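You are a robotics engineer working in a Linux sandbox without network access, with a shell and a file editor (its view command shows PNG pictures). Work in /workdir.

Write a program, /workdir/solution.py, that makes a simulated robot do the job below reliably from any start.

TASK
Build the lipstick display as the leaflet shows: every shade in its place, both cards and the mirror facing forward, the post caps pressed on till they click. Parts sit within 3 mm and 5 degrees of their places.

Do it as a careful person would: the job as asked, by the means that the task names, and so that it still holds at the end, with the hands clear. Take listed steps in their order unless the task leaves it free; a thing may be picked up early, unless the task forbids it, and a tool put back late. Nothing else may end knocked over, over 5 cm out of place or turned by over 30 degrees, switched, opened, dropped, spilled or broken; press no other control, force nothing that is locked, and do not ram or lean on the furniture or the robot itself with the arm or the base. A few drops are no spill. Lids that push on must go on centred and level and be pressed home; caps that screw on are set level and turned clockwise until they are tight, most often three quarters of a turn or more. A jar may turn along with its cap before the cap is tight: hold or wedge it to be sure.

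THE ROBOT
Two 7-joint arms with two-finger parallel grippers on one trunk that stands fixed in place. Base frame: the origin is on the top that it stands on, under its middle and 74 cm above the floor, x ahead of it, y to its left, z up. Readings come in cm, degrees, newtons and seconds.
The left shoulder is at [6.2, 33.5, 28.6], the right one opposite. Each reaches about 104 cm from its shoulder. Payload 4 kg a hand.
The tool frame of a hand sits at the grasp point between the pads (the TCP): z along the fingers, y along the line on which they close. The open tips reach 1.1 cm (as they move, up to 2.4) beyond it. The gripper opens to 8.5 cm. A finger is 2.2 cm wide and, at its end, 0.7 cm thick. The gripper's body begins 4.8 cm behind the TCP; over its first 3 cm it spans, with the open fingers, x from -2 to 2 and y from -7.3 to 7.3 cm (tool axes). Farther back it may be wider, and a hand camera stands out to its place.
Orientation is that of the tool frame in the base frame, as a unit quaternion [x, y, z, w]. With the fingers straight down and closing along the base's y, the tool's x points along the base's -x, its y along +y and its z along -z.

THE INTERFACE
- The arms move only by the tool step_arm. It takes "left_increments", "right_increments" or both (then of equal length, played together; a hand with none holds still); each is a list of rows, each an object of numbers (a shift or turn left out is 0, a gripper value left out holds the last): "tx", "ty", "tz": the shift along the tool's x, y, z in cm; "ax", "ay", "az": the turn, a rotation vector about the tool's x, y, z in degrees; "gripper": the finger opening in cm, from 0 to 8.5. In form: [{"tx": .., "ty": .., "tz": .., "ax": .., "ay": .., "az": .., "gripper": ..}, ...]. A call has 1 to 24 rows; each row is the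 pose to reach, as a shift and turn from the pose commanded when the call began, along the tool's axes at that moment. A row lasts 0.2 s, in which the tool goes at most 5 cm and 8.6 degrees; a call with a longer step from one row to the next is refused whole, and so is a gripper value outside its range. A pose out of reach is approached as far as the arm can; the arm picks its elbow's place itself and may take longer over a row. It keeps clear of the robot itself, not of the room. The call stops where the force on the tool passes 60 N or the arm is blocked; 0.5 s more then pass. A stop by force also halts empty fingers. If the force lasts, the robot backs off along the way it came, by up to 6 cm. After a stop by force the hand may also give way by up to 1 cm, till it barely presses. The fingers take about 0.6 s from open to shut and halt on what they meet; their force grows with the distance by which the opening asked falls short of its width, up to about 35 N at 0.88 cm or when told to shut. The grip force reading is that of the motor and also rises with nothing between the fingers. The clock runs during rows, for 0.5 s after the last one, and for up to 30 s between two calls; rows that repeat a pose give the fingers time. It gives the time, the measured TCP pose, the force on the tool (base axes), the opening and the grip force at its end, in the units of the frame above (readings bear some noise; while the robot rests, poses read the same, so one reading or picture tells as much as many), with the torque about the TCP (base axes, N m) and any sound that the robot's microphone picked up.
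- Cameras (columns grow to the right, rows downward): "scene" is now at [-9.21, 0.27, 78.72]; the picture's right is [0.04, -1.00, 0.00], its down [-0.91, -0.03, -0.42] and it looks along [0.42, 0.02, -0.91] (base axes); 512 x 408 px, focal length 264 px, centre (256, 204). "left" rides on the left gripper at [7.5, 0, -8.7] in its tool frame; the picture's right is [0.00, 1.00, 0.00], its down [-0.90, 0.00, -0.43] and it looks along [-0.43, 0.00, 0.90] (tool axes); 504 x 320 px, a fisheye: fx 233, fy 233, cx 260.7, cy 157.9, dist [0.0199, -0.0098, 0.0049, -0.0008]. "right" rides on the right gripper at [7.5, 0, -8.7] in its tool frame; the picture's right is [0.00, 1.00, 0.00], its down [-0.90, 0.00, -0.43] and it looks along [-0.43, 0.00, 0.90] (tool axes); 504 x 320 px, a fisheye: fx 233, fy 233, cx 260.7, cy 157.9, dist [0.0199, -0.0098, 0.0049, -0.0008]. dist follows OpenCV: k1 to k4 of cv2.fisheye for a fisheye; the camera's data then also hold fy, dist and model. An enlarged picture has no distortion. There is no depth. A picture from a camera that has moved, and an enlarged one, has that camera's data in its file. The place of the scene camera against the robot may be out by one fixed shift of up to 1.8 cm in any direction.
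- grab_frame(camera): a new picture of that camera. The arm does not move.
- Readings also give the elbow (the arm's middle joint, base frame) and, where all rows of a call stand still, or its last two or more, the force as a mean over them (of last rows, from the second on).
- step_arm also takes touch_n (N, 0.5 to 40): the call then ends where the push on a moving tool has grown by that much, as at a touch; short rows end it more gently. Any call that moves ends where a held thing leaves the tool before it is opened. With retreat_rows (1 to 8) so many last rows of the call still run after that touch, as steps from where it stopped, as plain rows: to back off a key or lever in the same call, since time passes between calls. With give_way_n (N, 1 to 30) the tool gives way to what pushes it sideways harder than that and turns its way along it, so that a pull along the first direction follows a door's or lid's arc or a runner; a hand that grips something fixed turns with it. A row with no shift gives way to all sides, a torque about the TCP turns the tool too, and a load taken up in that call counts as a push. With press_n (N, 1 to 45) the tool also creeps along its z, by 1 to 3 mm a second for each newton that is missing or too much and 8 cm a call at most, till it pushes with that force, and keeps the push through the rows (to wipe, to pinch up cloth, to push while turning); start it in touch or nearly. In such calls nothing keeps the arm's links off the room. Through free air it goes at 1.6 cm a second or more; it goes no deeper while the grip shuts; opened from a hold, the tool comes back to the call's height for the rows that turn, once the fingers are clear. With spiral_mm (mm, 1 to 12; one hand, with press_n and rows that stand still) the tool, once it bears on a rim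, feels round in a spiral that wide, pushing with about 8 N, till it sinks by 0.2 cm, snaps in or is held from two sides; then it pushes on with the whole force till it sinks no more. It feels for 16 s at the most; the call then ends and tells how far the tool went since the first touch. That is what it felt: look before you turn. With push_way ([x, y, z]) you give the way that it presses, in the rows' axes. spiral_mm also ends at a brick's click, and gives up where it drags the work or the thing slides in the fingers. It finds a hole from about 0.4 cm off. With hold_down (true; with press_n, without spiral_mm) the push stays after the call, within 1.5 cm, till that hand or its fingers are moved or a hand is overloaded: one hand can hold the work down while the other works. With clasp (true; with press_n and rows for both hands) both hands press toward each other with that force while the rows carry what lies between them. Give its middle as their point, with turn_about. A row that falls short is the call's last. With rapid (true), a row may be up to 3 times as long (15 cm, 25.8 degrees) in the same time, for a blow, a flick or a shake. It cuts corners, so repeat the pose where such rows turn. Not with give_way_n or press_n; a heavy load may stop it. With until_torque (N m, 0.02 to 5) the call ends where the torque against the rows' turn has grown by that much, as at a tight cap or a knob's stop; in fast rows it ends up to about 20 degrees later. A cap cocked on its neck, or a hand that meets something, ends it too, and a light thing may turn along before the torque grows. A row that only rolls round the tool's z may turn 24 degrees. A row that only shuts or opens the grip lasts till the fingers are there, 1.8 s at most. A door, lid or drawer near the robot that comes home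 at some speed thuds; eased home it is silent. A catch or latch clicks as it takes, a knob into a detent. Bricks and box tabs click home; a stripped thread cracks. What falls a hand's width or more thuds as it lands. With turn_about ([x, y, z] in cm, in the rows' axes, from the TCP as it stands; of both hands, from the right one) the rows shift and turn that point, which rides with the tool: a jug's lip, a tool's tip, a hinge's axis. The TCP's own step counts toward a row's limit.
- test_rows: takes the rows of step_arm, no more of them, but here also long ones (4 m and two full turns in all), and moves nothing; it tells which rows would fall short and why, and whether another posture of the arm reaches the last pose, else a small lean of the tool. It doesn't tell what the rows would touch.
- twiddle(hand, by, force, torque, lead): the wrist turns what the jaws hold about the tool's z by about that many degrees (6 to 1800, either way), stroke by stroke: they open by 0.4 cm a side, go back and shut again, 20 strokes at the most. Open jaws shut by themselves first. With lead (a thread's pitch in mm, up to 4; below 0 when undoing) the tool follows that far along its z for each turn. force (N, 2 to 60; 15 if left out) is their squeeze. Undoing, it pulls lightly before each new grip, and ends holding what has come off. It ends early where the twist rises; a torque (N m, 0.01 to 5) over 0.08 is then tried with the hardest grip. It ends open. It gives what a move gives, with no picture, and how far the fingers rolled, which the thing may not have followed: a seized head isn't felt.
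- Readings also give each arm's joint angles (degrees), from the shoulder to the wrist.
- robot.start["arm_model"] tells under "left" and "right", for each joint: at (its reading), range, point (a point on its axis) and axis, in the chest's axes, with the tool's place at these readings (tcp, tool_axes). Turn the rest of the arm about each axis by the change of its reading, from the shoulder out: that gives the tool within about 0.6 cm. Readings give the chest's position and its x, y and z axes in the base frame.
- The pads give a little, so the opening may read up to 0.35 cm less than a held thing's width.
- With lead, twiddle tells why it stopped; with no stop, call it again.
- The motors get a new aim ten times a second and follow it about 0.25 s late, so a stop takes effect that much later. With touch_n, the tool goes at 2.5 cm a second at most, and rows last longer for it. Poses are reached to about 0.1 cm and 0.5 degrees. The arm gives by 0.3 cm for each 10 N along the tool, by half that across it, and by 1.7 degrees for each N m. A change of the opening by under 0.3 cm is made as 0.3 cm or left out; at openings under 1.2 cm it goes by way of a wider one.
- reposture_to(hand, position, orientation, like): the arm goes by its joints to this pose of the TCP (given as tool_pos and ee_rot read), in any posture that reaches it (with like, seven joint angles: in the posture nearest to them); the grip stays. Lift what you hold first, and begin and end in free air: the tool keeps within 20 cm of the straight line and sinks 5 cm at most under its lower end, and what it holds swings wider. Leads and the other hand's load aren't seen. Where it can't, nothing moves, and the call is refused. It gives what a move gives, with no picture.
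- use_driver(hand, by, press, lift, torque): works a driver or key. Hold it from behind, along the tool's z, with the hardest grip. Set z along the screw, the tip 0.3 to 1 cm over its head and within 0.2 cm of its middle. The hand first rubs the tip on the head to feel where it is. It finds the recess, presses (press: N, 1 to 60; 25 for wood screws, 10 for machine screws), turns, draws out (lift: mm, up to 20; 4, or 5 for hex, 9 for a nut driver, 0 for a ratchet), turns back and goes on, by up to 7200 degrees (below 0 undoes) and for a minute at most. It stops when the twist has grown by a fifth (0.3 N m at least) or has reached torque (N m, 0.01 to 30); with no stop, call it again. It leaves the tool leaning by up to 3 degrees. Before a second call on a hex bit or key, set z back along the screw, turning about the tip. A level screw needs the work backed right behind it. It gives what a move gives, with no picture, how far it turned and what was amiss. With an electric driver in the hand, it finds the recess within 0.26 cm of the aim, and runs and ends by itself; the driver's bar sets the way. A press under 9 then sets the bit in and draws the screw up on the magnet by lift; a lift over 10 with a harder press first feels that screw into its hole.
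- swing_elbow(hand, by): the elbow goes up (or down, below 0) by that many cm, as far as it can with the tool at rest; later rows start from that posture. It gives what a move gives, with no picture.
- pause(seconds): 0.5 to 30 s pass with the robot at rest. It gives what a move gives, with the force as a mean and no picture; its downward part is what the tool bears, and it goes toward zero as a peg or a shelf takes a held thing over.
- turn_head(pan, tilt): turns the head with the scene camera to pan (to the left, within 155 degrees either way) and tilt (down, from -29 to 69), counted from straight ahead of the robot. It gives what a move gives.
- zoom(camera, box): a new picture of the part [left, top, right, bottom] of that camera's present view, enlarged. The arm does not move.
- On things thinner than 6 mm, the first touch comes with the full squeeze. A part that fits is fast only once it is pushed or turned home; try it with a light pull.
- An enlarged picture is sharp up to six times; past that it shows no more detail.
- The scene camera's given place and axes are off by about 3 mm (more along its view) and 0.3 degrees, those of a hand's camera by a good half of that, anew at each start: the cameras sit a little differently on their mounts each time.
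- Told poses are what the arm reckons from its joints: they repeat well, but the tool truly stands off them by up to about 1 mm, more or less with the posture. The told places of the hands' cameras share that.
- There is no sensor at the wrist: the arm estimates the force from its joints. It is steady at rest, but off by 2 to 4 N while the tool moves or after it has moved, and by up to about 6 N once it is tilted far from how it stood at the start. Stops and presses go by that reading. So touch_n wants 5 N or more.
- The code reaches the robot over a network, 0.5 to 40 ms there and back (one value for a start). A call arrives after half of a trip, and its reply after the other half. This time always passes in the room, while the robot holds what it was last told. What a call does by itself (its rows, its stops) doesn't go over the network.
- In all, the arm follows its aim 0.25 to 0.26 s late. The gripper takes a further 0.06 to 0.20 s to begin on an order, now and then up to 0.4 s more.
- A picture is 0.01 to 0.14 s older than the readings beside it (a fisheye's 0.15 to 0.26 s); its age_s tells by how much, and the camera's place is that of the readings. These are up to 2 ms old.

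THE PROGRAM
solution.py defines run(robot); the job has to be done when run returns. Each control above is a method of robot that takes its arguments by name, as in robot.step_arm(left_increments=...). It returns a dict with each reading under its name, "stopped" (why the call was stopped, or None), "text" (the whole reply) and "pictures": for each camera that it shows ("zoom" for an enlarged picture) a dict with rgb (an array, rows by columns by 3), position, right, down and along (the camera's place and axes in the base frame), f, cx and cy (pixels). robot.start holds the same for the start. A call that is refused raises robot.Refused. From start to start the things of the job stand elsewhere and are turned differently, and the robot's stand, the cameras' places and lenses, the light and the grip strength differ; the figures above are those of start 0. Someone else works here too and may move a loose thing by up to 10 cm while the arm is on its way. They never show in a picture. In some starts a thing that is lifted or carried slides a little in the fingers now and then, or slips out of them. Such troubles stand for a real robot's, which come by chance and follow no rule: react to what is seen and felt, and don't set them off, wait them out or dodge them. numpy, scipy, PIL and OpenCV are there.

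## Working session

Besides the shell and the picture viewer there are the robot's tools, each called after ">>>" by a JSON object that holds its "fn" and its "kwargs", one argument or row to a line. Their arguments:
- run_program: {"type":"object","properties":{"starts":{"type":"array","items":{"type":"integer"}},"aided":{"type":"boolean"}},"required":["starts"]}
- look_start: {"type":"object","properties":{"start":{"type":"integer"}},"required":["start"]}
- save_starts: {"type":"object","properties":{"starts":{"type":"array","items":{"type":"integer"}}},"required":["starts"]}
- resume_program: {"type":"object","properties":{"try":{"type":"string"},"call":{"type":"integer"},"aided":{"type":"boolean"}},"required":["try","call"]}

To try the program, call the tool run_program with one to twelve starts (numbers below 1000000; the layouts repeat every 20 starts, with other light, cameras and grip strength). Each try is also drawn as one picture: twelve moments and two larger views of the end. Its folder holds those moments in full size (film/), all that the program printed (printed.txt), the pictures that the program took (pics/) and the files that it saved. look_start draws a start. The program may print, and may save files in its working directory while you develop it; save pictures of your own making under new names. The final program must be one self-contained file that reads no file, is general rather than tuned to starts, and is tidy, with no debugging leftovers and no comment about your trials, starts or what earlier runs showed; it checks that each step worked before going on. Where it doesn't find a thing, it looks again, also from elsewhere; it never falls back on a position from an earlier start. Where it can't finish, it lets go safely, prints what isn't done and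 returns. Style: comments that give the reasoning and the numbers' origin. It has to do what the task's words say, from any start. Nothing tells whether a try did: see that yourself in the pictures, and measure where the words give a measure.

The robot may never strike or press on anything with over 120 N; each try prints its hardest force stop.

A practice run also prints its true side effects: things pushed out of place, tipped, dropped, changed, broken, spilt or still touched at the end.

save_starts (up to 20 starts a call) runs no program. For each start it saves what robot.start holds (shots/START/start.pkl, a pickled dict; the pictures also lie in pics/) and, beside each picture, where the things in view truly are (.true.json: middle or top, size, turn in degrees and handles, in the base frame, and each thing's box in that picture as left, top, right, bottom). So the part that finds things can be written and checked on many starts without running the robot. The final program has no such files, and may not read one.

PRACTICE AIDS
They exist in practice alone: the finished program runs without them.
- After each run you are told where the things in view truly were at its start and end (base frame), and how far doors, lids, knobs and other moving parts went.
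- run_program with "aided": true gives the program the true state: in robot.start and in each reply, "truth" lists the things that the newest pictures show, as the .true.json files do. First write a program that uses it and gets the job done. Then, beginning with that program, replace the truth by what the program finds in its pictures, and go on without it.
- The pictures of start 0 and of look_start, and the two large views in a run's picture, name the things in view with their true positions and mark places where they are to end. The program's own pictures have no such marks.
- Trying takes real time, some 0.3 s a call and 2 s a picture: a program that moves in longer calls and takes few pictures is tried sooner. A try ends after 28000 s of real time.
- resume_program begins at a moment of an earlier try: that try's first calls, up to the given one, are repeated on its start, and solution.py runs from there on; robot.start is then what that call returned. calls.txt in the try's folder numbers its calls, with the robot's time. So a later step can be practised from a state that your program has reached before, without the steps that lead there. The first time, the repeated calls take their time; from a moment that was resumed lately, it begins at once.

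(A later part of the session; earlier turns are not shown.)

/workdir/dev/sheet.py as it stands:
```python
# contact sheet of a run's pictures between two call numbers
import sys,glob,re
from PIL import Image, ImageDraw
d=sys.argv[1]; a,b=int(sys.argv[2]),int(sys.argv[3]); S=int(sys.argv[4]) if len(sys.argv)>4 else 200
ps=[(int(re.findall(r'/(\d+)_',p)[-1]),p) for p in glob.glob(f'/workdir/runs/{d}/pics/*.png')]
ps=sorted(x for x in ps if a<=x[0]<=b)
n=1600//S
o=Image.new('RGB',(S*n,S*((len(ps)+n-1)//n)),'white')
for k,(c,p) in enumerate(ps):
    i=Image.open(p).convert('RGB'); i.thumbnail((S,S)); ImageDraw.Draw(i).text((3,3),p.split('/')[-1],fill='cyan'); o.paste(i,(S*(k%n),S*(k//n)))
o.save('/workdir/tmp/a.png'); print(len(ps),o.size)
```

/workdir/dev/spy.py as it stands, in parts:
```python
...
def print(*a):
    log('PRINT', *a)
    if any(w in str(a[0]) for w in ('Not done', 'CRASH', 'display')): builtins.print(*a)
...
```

View /workdir/tmp/b.png

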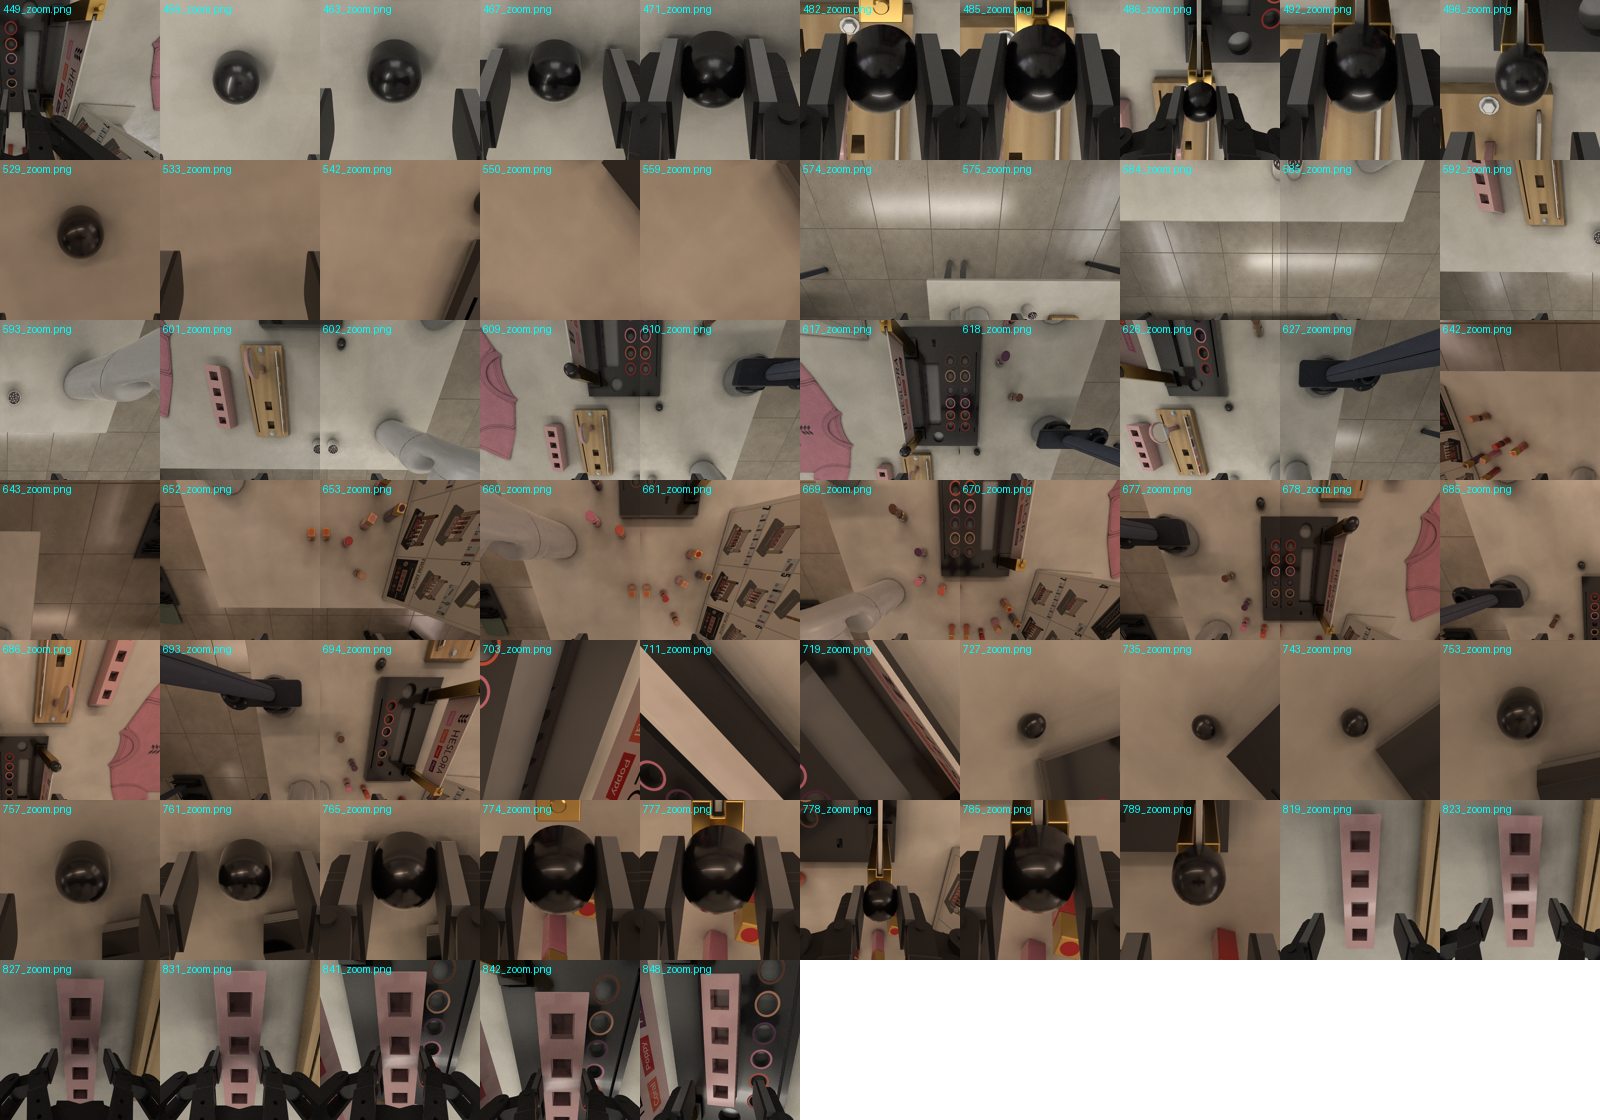

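View /workdir/tmp/a.png

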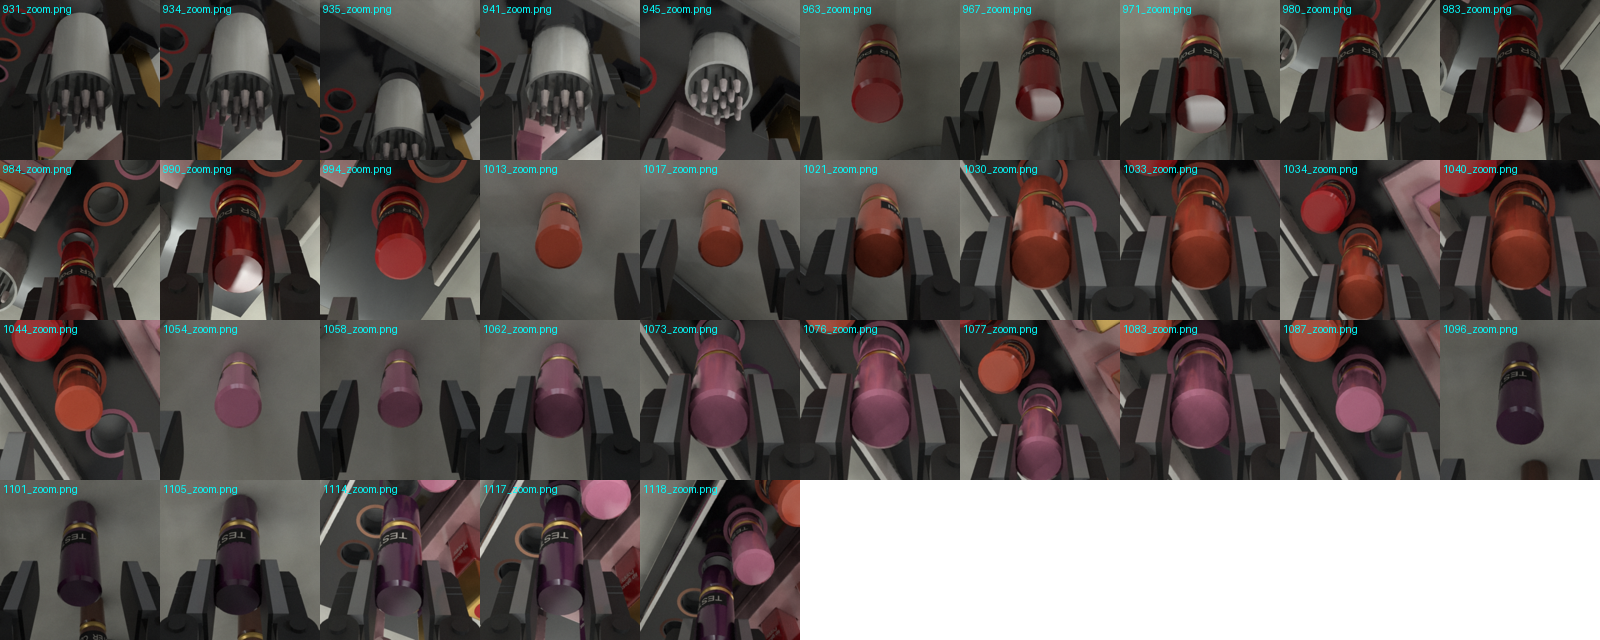

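>>> {"fn": "run_program", "kwargs": {
  "starts": [63,64,65,66]
}}

```text
start 63: the program ran to its end; ended at 1391 s after 1174 calls; force stops 0; side effects: none; picture: runs/063_start63/film.png
truly, at the start (base frame, cm): grooved post middle [42.0, 40.0, 8.9], turned -90.0 degrees; grooved post middle [42.0, 34.0, 8.9], turned -90.0 degrees; header card middle [46.3, 31.5, 4.0], turned -90.0 degrees; shade strip middle [37.7, 31.5, 2.4], turned -90.0 degrees; round mirror middle [42.0, 24.5, 6.6], turned -90.0 degrees; gloss riser middle [27.8, 35.4, 2.2], turned 88.0 degrees; wand pot middle [17.9, 32.0, 3.4], turned 167.0 degrees; red tester lipstick middle [50.6, 12.6, 3.6], turned -42.0 degrees; orange tester lipstick middle [28.0, -26.6, 3.6], turned 126.0 degrees; pink tester lipstick middle [18.0, -23.4, 3.6], turned 10.0 degrees; purple tester lipstick middle [26.7, -21.9, 3.6], turned 179.0 degrees; beige tester lipstick middle [37.6, -46.3, 3.6], turned 0.0 degrees; brown tester lipstick middle [20.1, -7.7, 3.6], turned 84.0 degrees; pink tester gloss middle [32.0, -31.7, 3.9], turned -93.0 degrees; orange tester gloss middle [34.3, -36.7, 3.9], turned -68.0 degrees; red tester gloss middle [38.7, -20.8, 3.9], turned -86.0 degrees
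truly, at the end (base frame, cm): grooved post middle [39.2, 10.5, 9.2], turned -90.0 degrees; grooved post middle [39.2, -12.5, 9.2], turned 90.0 degrees; header card middle [39.3, -1.1, 13.1], turned -90.0 degrees; shade strip middle [25.7, -1.0, 2.7], turned -90.0 degrees; round mirror middle [33.0, -13.9, 6.9], turned -90.0 degrees; gloss riser middle [34.0, -1.1, 3.0], turned 90.0 degrees; wand pot middle [33.0, 11.9, 4.2], turned -44.0 degrees; red tester lipstick middle [28.8, 8.0, 4.4], turned -58.0 degrees; orange tester lipstick middle [28.8, 4.4, 4.4], turned 66.0 degrees; pink tester lipstick middle [28.7, 0.8, 4.4], turned 85.0 degrees; purple tester lipstick middle [28.8, -2.8, 4.4], turned -91.0 degrees; beige tester lipstick middle [28.9, -6.4, 4.4], turned 151.0 degrees; brown tester lipstick middle [28.8, -10.0, 4.4], turned 144.0 degrees; pink tester gloss middle [34.0, 5.0, 7.3], turned -90.0 degrees; orange tester gloss middle [34.0, 0.9, 7.3], turned -90.0 degrees; red tester gloss middle [34.0, -3.1, 7.3], turned -90.0 degrees
The display is built.

start 64: the program ran to its end; ended at 1657 s after 1285 calls; force stops 0; side effects: none; picture: runs/063_start64/film.png
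truly, at the start (base frame, cm): grooved post middle [32.0, 35.0, 8.9], turned -90.0 degrees; grooved post middle [32.0, 29.0, 8.9], turned -90.0 degrees; header card middle [36.3, 26.5, 4.0], turned -90.0 degrees; shade strip middle [27.7, 26.5, 2.4], turned -90.0 degrees; round mirror middle [32.0, 19.5, 6.6], turned -90.0 degrees; gloss riser middle [46.7, 13.2, 2.2], turned -72.0 degrees; wand pot middle [8.2, 20.6, 3.4], turned -81.0 degrees; red tester lipstick middle [23.4, -36.1, 3.6], turned -171.0 degrees; orange tester lipstick middle [23.0, -31.7, 3.6], turned -81.0 degrees; pink tester lipstick middle [11.0, -26.0, 3.6], turned 108.0 degrees; purple tester lipstick middle [26.2, -40.5, 3.6], turned 18.0 degrees; beige tester lipstick middle [-3.5, -28.3, 3.6], turned 69.0 degrees; brown tester lipstick middle [21.6, -56.5, 3.6], turned 26.0 degrees; pink tester gloss middle [18.0, -36.8, 3.9], turned -76.0 degrees; orange tester gloss middle [28.8, -48.3, 3.9], turned -121.0 degrees; red tester gloss middle [27.9, -27.7, 3.9], turned -116.0 degrees
truly, at the end (base frame, cm): grooved post middle [29.2, 5.5, 9.2], turned -90.0 degrees; grooved post middle [29.2, -17.5, 9.2], turned 90.0 degrees; header card middle [29.2, -6.0, 13.1], turned -90.0 degrees; shade strip middle [15.7, -6.0, 2.7], turned -90.0 degrees; round mirror middle [23.0, -18.8, 6.9], turned -90.0 degrees; gloss riser middle [24.0, -6.0, 3.0], turned -90.0 degrees; red tester lipstick middle [18.8, 3.0, 4.4], turned -51.0 degrees; orange tester lipstick middle [18.8, -0.6, 4.4], turned 39.0 degrees; pink tester lipstick middle [18.8, -4.1, 4.4], turned -72.0 degrees; purple tester lipstick middle [18.8, -7.8, 4.4], turned 153.0 degrees; beige tester lipstick middle [18.8, -11.4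, 4.4], turned -51.0 degrees; brown tester lipstick middle [18.8, -14.9, 4.4], turned -139.0 degrees; pink tester gloss middle [24.1, 0.0, 7.3], turned -90.0 degrees; orange tester gloss middle [24.0, -4.0, 7.3], turned -90.0 degrees; red tester gloss middle [24.0, -8.0, 7.3], turned -90.0 degrees; purple tester gloss middle [24.0, -12.1, 7.3], turned -90.0 degrees
Trouble: the left arm finds no free way.
The display is built.

start 65: the program ran to its end; ended at 1249 s after 1088 calls; force stops 0; side effects: none; picture: runs/063_start65/film.png
truly, at the start (base frame, cm): grooved post middle [42.0, 60.0, 8.9], turned -90.0 degrees; grooved post middle [42.0, 54.0, 8.9], turned -90.0 degrees; header card middle [46.3, 51.5, 4.0], turned -90.0 degrees; shade strip middle [37.7, 51.5, 2.4], turned -90.0 degrees; round mirror middle [42.0, 44.5, 6.6], turned -90.0 degrees; gloss riser middle [18.3, 67.0, 2.2], turned 136.0 degrees; wand pot middle [27.2, 44.0, 3.4], turned 89.0 degrees; red tester lipstick middle [46.7, 26.9, 3.6], turned 51.0 degrees; orange tester lipstick middle [19.3, 24.0, 3.6], turned -165.0 degrees; pink tester lipstick middle [21.8, -14.1, 3.6], turned 5.0 degrees; purple tester lipstick middle [21.1, -0.1, 3.6], turned 21.0 degrees; beige tester lipstick middle [19.2, -29.3, 3.6], turned 44.0 degrees; brown tester lipstick middle [15.9, 19.0, 3.6], turned 107.0 degrees; pink tester gloss middle [46.2, -4.5, 3.9], turned -71.0 degrees; orange tester gloss middle [28.8, -23.8, 3.9], turned -58.0 degrees; red tester gloss middle [36.4, -8.4, 3.9], turned -107.0 degrees
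truly, at the end (base frame, cm): grooved post middle [39.2, 30.5, 9.2], turned -90.0 degrees; grooved post middle [39.2, 7.5, 9.2], turned 90.0 degrees; header card middle [39.2, 19.0, 13.1], turned -90.0 degrees; shade strip middle [25.7, 19.1, 2.7], turned -90.0 degrees; round mirror middle [33.0, 6.2, 6.9], turned -90.0 degrees; gloss riser middle [34.0, 19.0, 3.0], turned -90.0 degrees; wand pot middle [32.9, 31.8, 4.2], turned 164.0 degrees; red tester lipstick middle [28.8, 28.0, 4.4], turned 6.0 degrees; orange tester lipstick middle [28.8, 24.3, 4.4], turned 105.0 degrees; pink tester lipstick middle [28.8, 20.7, 4.4], turned -40.0 degrees; purple tester lipstick middle [28.8, 17.1, 4.4], turned -39.0 degrees; beige tester lipstick middle [28.8, 13.6, 4.4], turned 14.0 degrees; brown tester lipstick middle [28.8, 10.0, 4.4], turned 153.0 degrees; pink tester gloss middle [33.9, 25.0, 7.3], turned -91.0 degrees; orange tester gloss middle [33.9, 21.0, 7.3], turned -90.0 degrees; red tester gloss middle [34.0, 17.0, 7.3], turned -90.0 degrees
The display is built.

start 66: the program ran to its end; ended at 1419 s after 1212 calls; force stops 0; side effects: none; picture: runs/063_start66/film.png
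truly, at the start (base frame, cm): grooved post middle [37.0, 40.0, 8.9], turned -90.0 degrees; grooved post middle [37.0, 34.0, 8.9], turned -90.0 degrees; header card middle [41.3, 31.5, 4.0], turned -90.0 degrees; shade strip middle [32.7, 31.5, 2.4], turned -90.0 degrees; round mirror middle [37.0, 24.5, 6.6], turned -90.0 degrees; gloss riser middle [16.9, 49.0, 2.2], turned -5.0 degrees; wand pot middle [10.1, 6.7, 3.4], turned 119.0 degrees; red tester lipstick middle [40.4, -7.8, 3.6], turned 140.0 degrees; orange tester lipstick middle [14.8, -4.2, 3.6], turned 10.0 degrees; pink tester lipstick middle [16.5, -32.5, 3.6], turned 102.0 degrees; purple tester lipstick middle [30.2, -44.8, 3.6], turned -60.0 degrees; beige tester lipstick middle [22.5, -44.8, 3.6], turned -169.0 degrees; brown tester lipstick middle [14.8, -15.1, 3.6], turned 57.0 degrees; pink tester gloss middle [27.3, -32.3, 3.9], turned -75.0 degrees; orange tester gloss middle [39.6, -36.8, 3.9], turned -104.0 degrees; red tester gloss middle [32.8, -26.1, 3.9], turned -122.0 degrees
truly, at the end (base frame, cm): grooved post middle [34.2, 10.5, 9.2], turned -90.0 degrees; grooved post middle [34.2, -12.5, 9.2], turned 90.0 degrees; header card middle [34.1, -1.0, 13.1], turned -90.0 degrees; shade strip middle [20.7, -1.1, 2.7], turned -90.0 degrees; round mirror middle [28.0, -13.8, 6.9], turned -90.0 degrees; gloss riser middle [28.9, -1.0, 3.0], turned 90.0 degrees; wand pot middle [28.0, 11.9, 4.2], turned -31.0 degrees; red tester lipstick middle [23.8, 7.9, 4.4], turned 110.0 degrees; orange tester lipstick middle [23.8, 4.4, 4.4], turned -5.0 degrees; pink tester lipstick middle [23.8, 0.8, 4.4], turned -48.0 degrees; purple tester lipstick middle [23.7, -2.8, 4.4], turned 90.0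 degrees; beige tester lipstick middle [23.8, -6.3, 4.4], turned -19.0 degrees; brown tester lipstick middle [23.8, -9.9, 4.4], turned 117.0 degrees; pink tester gloss middle [28.9, 5.0, 7.3], turned -90.0 degrees; orange tester gloss middle [29.0, 1.0, 7.3], turned -90.0 degrees; red tester gloss middle [28.9, -3.0, 7.3], turned -90.0 degrees
The display is built.
```

```bash
cd /workdir && python3 - <<'E'
import re
L=[l.split() for l in open('runs/063_start64/calls.txt') if l[0].isdigit()]
p=0
for l in L:
    t=float(l[1])
    if t-p>12: print(l,round(t-p))
    p=t
E
python3 dev/sheet.py 063_start64 860 1110 160
```

```text
['276', '295.8', 's', 'test_rows'] 17
44 (1600, 800)
```

View /workdir/tmp/a.png

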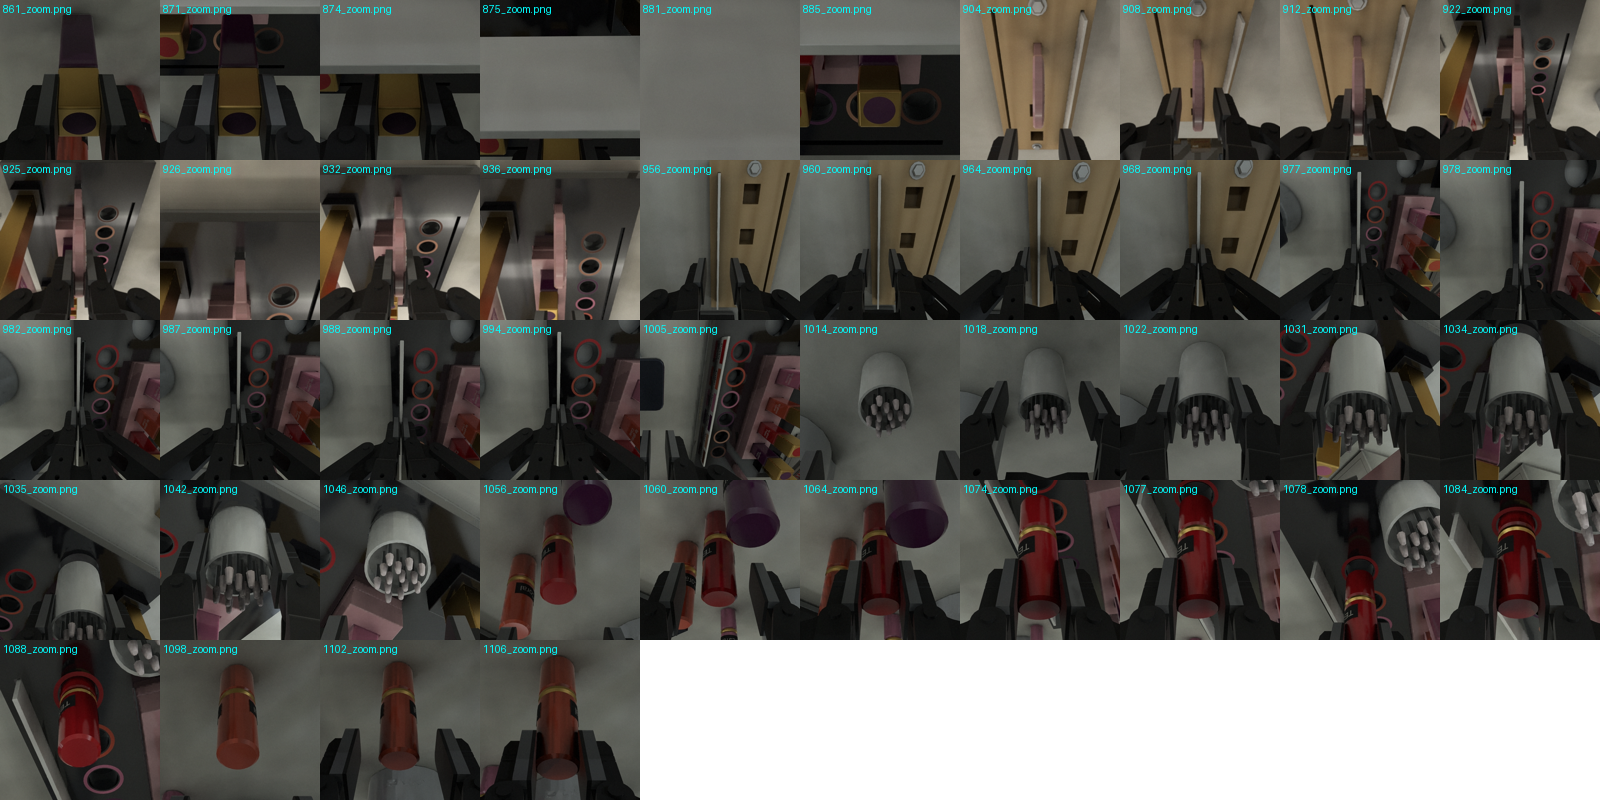

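```bash
cd /workdir && python3 dev/sheet.py 063_start64 275 860 145; python3 - <<'E'
L=[l.split() for l in open('runs/063_start64/calls.txt') if l[0].isdigit()]
import itertools
for k,g in itertools.groupby(L,key=lambda l:l[3]):
    g=list(g)
    if k=='test_rows' and len(g)>3: print(g[0],len(g))
E
```

```text
87 (1595, 1160)
['1179', '1475.9', 's', 'test_rows'] 4
['1230', '1550.6', 's', 'test_rows'] 4
```

View /workdir/tmp/a.png

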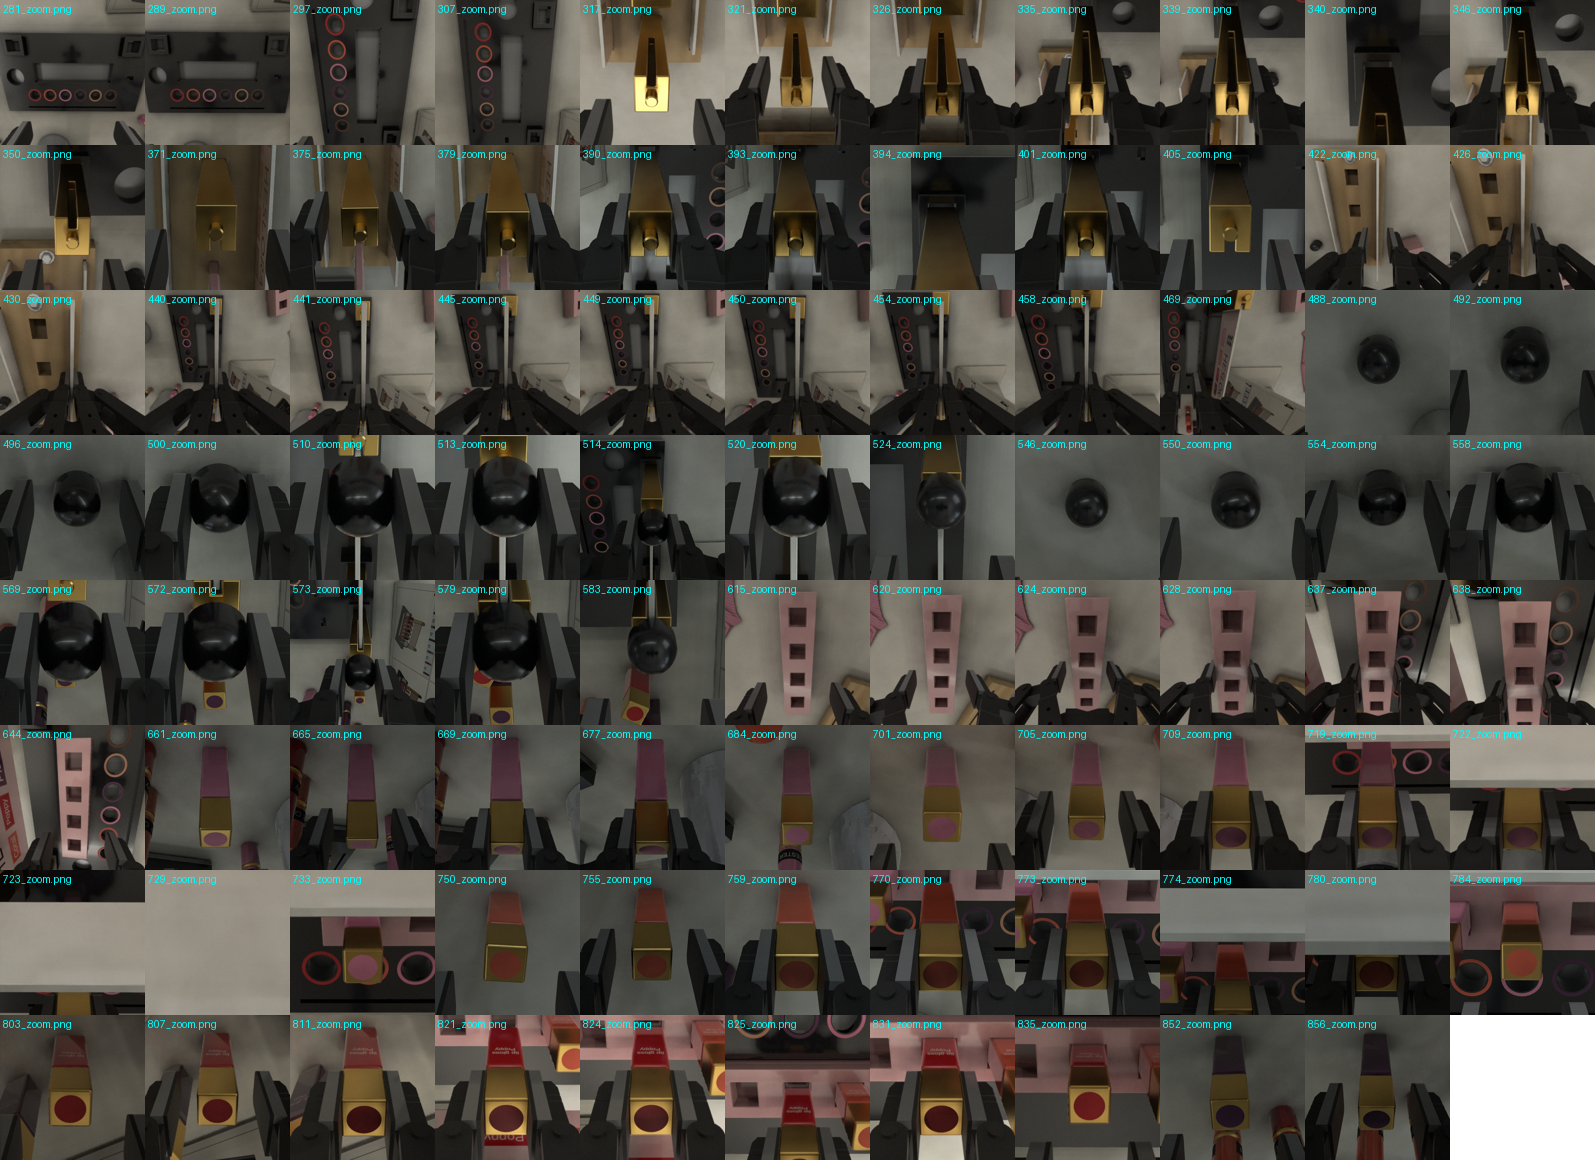

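```bash
cd /workdir && python3 dev/sheet.py 063_start64 1107 1400 160; sed -n '1165,1285p' runs/063_start64/calls.txt | awk '{printf "%s:%s:%s ",$1,$2,substr($4,1,5)}'; sed -n 1,158p src/h_plan.py
```

```text
37 (1600, 640)
1165:1456.2:pause 1166:1456.2:zoom 1167:1457.8:step_ 1168:1459.7:step_ 1169:1460.7:pause 1170:1460.7:zoom 1171:1462.2:test_ 1172:1463.1:step_ 1173:1468.5:step_ 1174:1470.0:step_ 1175:1471.2:swing 1176:1473.9:repos 1177:1474.8:step_ 1178:1475.8:pause 1179:1475.9:test_ 1180:1476.4:test_ 1181:1478.1:test_ 1182:1486.3:test_ 1183:1487.0:step_ 1184:1487.8:step_ 1185:1488.6:swing 1186:1489.5:step_ 1187:1490.5:pause 1188:1490.5:test_ 1189:1490.5:test_ 1190:1491.3:step_ 1191:1493.9:step_ 1192:1494.8:swing 1193:1495.7:step_ 1194:1496.7:pause 1195:1497.7:pause 1196:1497.7:zoom 1197:1498.5:step_ 1198:1501.2:step_ 1199:1502.2:pause 1200:1502.2:zoom 1201:1503.0:step_ 1202:1504.1:step_ 1203:1505.1:pause 1204:1505.1:zoom 1205:1506.7:step_ 1206:1506.8:test_ 1207:1507.9:step_ 1208:1513.2:step_ 1209:1518.6:step_ 1210:1522.9:step_ 1211:1524.5:swing 1212:1527.5:repos 1213:1528.6:step_ 1214:1529.6:pause 1215:1529.6:zoom 1216:1530.5:step_ 1217:1531.5:pause 1218:1531.5:zoom 1219:1531.8:zoom 1220:1532.6:step_ 1221:1533.3:step_ 1222:1536.0:step_ 1223:1538.2:step_ 1224:1539.2:pause 1225:1539.2:zoom 1226:1540.8:step_ 1227:1542.8:step_ 1228:1543.8:pause 1229:1543.8:zoom 1230:1550.6:test_ 1231:1557.4:test_ 1232:1568.9:test_ 1233:1569.0:test_ 1234:1570.0:step_ 1235:1575.5:step_ 1236:1579.6:step_ 1237:1581.9:swing 1238:1583.4:repos 1239:1584.3:step_ 1240:1585.4:pause 1241:1586.4:pause 1242:1586.4:zoom 1243:1587.2:step_ 1244:1589.7:step_ 1245:1590.7:pause 1246:1590.7:zoom 1247:1591.5:step_ 1248:1592.6:step_ 1249:1593.6:pause 1250:1593.6:zoom 1251:1595.2:step_ 1252:1595.8:test_ 1253:1596.7:step_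 1254:1602.0:step_ 1255:1607.3:step_ 1256:1612.6:step_ 1257:1617.9:step_ 1258:1623.2:step_ 1259:1625.8:step_ 1260:1627.8:swing 1261:1629.1:step_ 1262:1630.2:pause 1263:1630.2:zoom 1264:1631.0:step_ 1265:1632.0:pause 1266:1632.0:zoom 1267:1632.2:zoom 1268:1633.0:step_ 1269:1633.7:step_ 1270:1636.4:step_ 1271:1638.6:step_ 1272:1639.6:pause 1273:1639.6:zoom 1274:1641.2:step_ 1275:1643.1:step_ 1276:1644.1:pause 1277:1644.1:zoom 1278:1644.2:test_ 1279:1645.1:step_ 1280:1650.4:step_ 1281:1651.9:step_ 1282:1652.8:swing 1283:1655.3:repos 1284:1656.2:step_ 1285:1657.2:pause 

# ---------------------------------------------------------------------------------------------------------------------
# Choosing arm, grasp and way
# ---------------------------------------------------------------------------------------------------------------------

LET_GO = 0.6        # the fingers open by this much more than a thing's width to let go of it
ROOMY, TIGHT = (2.0,), (1.3, 0.7)       # the room to keep round hand and load on the way
OVER_PARTS = 9.5    # whatever travels stays above this height: the tallest loose part is 7.8 cm
# The first 10 cm of the way from a hand's camera to what its fingers hold.
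SIGHT_LINE = placed([box(0.2, 0.2, 0, 10)], shift(*CAMERA_MOUNT[:3, 3]) @ turn(y=-30))[0]


def cloud_of(things):
    """Points on the things' surfaces, sorted by y so that those near a place are quickly cut out."""
    points = np.vstack([carry(thing.pose, thing.skin) for thing in things if thing.pose is not None])
    return np.asfortranarray(points[np.argsort(points[:, 1])])


def lowest(solids, hand):
    rows = hand[2] @ np.array([solid.frame for solid in solids])
    return np.min(rows[:, 3] - (np.abs(rows[:, :3]) * [solid.half for solid in solids]).sum(1))


def clearance(solids, hand, cloud, enough=1.0):
    """The gap between solids that ride on the hand and the cloud's points, or enough if it is wider."""
    if lowest(solids, hand) < 0.1:
        return -1.0
    frames = hand @ np.array([solid.frame for solid in solids])
    extents = np.einsum("nij,nj->ni", np.abs(frames[:, :3, :3]), [solid.half for solid in solids]) + enough
    lows, highs = frames[:, :3, 3] - extents, frames[:, :3, 3] + extents

    def within(points, low, high):
        x, _, z = (points := points[slice(*np.searchsorted(points[:, 1], (low[1], high[1])))]).T
        return points[(x > low[0]) & (x < high[0]) & (z > low[2]) & (z < high[2])]

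    cloud = within(cloud, lows.min(0), highs.max(0))
    for solid, low, high in zip(solids, lows, highs) if len(cloud) else ():
        near = within(cloud, low, high)
        if len(near) and enough > 0:
            enough = min(enough, solid.gaps(carry(inverse(hand), near)).min())
    return enough


def strain(arm, hand, opening, cloud, limit=np.inf):
    """How awkward a pose is for an arm; infinite if over the limit. A long reach, an elbow or wrist near its end,
    little room to rise, a blocked line of sight and a narrow gap round the hand each add about 1."""
    if hand[2, 2] > -0.4:       # leaning by over 65 degrees, the wrist would come near the table
        return np.inf
    cost = norm(hand[:2, 3] - arm.shoulder[:2]) / 50 + 2 * max(FOLDED + 2 - norm(wrist_of(hand) - arm.shoulder), 0) \
        + max(14 - arm.headroom(hand), 0) / 2
    for rise in (0, 4, 8):
        wrist_turn = arm.wrist_turn(shift(z=rise) @ hand) if cost < limit else None
        if wrist_turn is None or abs(wrist_turn) > 165:     # the last joint ends at 175 degrees
            return np.inf
        cost += (wrist_turn / 350) ** 2
    cost += 1.5 * (clearance([SIGHT_LINE], hand, cloud, 0.3) < 0.3)
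    gap = 1.0
    for rise in (0, 3, 6):
        gap = clearance(hand_solids(opening), shift(z=rise) @ hand, cloud, gap)
        if gap < 0.12 or cost + 6 * (1 - gap) ** 2 > limit:
            return np.inf
    return cost + 6 * (1 - gap) ** 2


@dataclass
class Plan:
    arm: Arm
    grasp: Grasp
    spin: np.ndarray        # the thing's turn about its own axis that the grasp counts from
    opening: float
    place: np.ndarray       # where the thing, so turned, is to be let go
    cost: float


def plan_move(arms, thing, start, places, cloud, barred):
    """The least awkward way to take a thing at start and bring it to one of the places, or None. barred lists arms with
    poses that they have turned out not to reach."""
    def rate(hand, opening, limit):
        if any(other is arm and norm((wrist_of(hand) - wrist_of(bad))[:2]) < 3 for other, bad in barred):
            return np.inf
        return strain(arm, hand, opening, cloud, limit)

    best = Plan(None, None, None, 0, None, np.inf)
    for grasp, arm in itertools.product(thing.low_grasps if lies(start) else thing.grasps, arms):
        put, goal = best.cost - grasp.cost - 0.4, None      # no way of taking it costs less than 0.4
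        for place in places if put > 0 else ():
            cost = rate(place @ grasp.hand, min(grasp.width + LET_GO, WIDE), put)
            put, goal = (cost, place) if cost < put else (put, goal)
        for (extra, toll), spin in itertools.product(((2.0, 0), (1.1, 1.0)), thing.spins() if goal is not None else ()):
            cost, opening = grasp.cost + put + toll, min(grasp.width + extra, WIDE)
            cost += rate(start @ spin @ grasp.hand, opening, best.cost - cost)
            if cost < best.cost:
                best = Plan(arm, grasp, spin, opening, goal, cost)
    return best if best.arm else None


def passable(arm, hand, solids, cloud, room):
    return lowest(solids, hand) > OVER_PARTS and arm.wrist_turn(hand) is not None \
        and clearance(solids, hand, cloud, room + 0.1) > room


def arch(arm, start, goal, solids, cloud, room):
    """Straight up and round the shoulder to a pose over the goal, as low as leaves this room all round; or None."""
    def raised(hand, height, most=np.inf):
        return shift(z=min(max(height - hand[2, 3], 0), arm.headroom(hand), most)) @ hand

    def free(hand, room=room):
        return clearance(solids, hand, cloud, room + 0.1) > room

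    for height in range(int(min(start[2, 3], goal[2, 3])), 48):
        first, last = raised(start, height), raised(goal, height)
        if any(high[2, 3] > low[2, 3] + GROOVE + 0.5 and not free(high, 0.1)
               for low, high in ((start, first), (goal, last))):
            break       # what is met past the depth of the deepest hole overhangs the way up
        if lowest(solids, last) > OVER_PARTS and free(last) and free(first):
            way = arm.swing(first, last)
            way = [raised(hand, height, 3 * min(i + 1, len(way) - 1 - i)) for i, hand in enumerate(way)]
            if all(passable(arm, hand, solids, cloud, room) for hand in way):
                return [first] + way
    return None


def sidestep(arm, hand, solids, cloud, length):
    """For a pose that may be hemmed in: a rise over the parts and the level step that gains most room; or None."""
    if not length:
        return []
    over = shift(z=max(OVER_PARTS + 0.5 - lowest(solids, hand), 0)) @ hand
    steps = [shift(*step) @ over for step in circle(length, 0)]
    steps = [step for step in steps if all(
        arm.wrist_turn(frame) is not None and clearance(solids, frame, cloud) > 0.1
        for frame in (between(over, step, share) for share in np.linspace(0, 1, length // 2 + 1)))]
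    rooms = [min(clearance(solids, shift(z=z) @ step, cloud, 8) for z in (0, 8)) for step in steps]
    return [over, steps[np.argmax(rooms)]] if steps else None


def sagged(arm, way, start, goal, solids, cloud):
    """An arch with each pose as low as leaves room all round, and with slopes of 3 cm from one pose to the next."""
    def sag(hand):
        return next(i for i in itertools.count() if not passable(arm, shift(z=-i - 1) @ hand, solids, cloud, ROOMY[0]))

    lows = np.array([hand[2, 3] - sag(hand) for hand in way])
    lows[[0, -1]] = np.maximum(lows[[0, -1]], (start[2, 3], goal[2, 3]))
    steps = np.arange(len(way))
    return [shift(z=min(np.max(lows - 3 * np.abs(steps - i)) - hand[2, 3], 0)) @ hand for i, hand in enumerate(way)]


def ways(arm, start, goal, solids, cloud, rooms, low=False):
    """Lists of poses that lead from start to a pose over the goal, the roomiest and plainest first. A load is best
    carried low, where a fall does least harm."""
    outs, backs = (lru_cache(partial(sidestep, arm, hand, solids, cloud)) for hand in (start, goal))
    for room, out, back in itertools.product(rooms, (0, 8, 16), (0, 8, 16)):
        if outs(out) is not None and backs(back) is not None:
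            ends = ([start] + outs(out))[-1], ([goal] + backs(back))[-1]
            if way := arch(arm, *ends, solids, cloud, room):
                if low:
                    yield outs(out) + sagged(arm, way, *ends, solids, cloud) + backs(back)[::-1]
                yield outs(out) + way + backs(back)[::-1]
```

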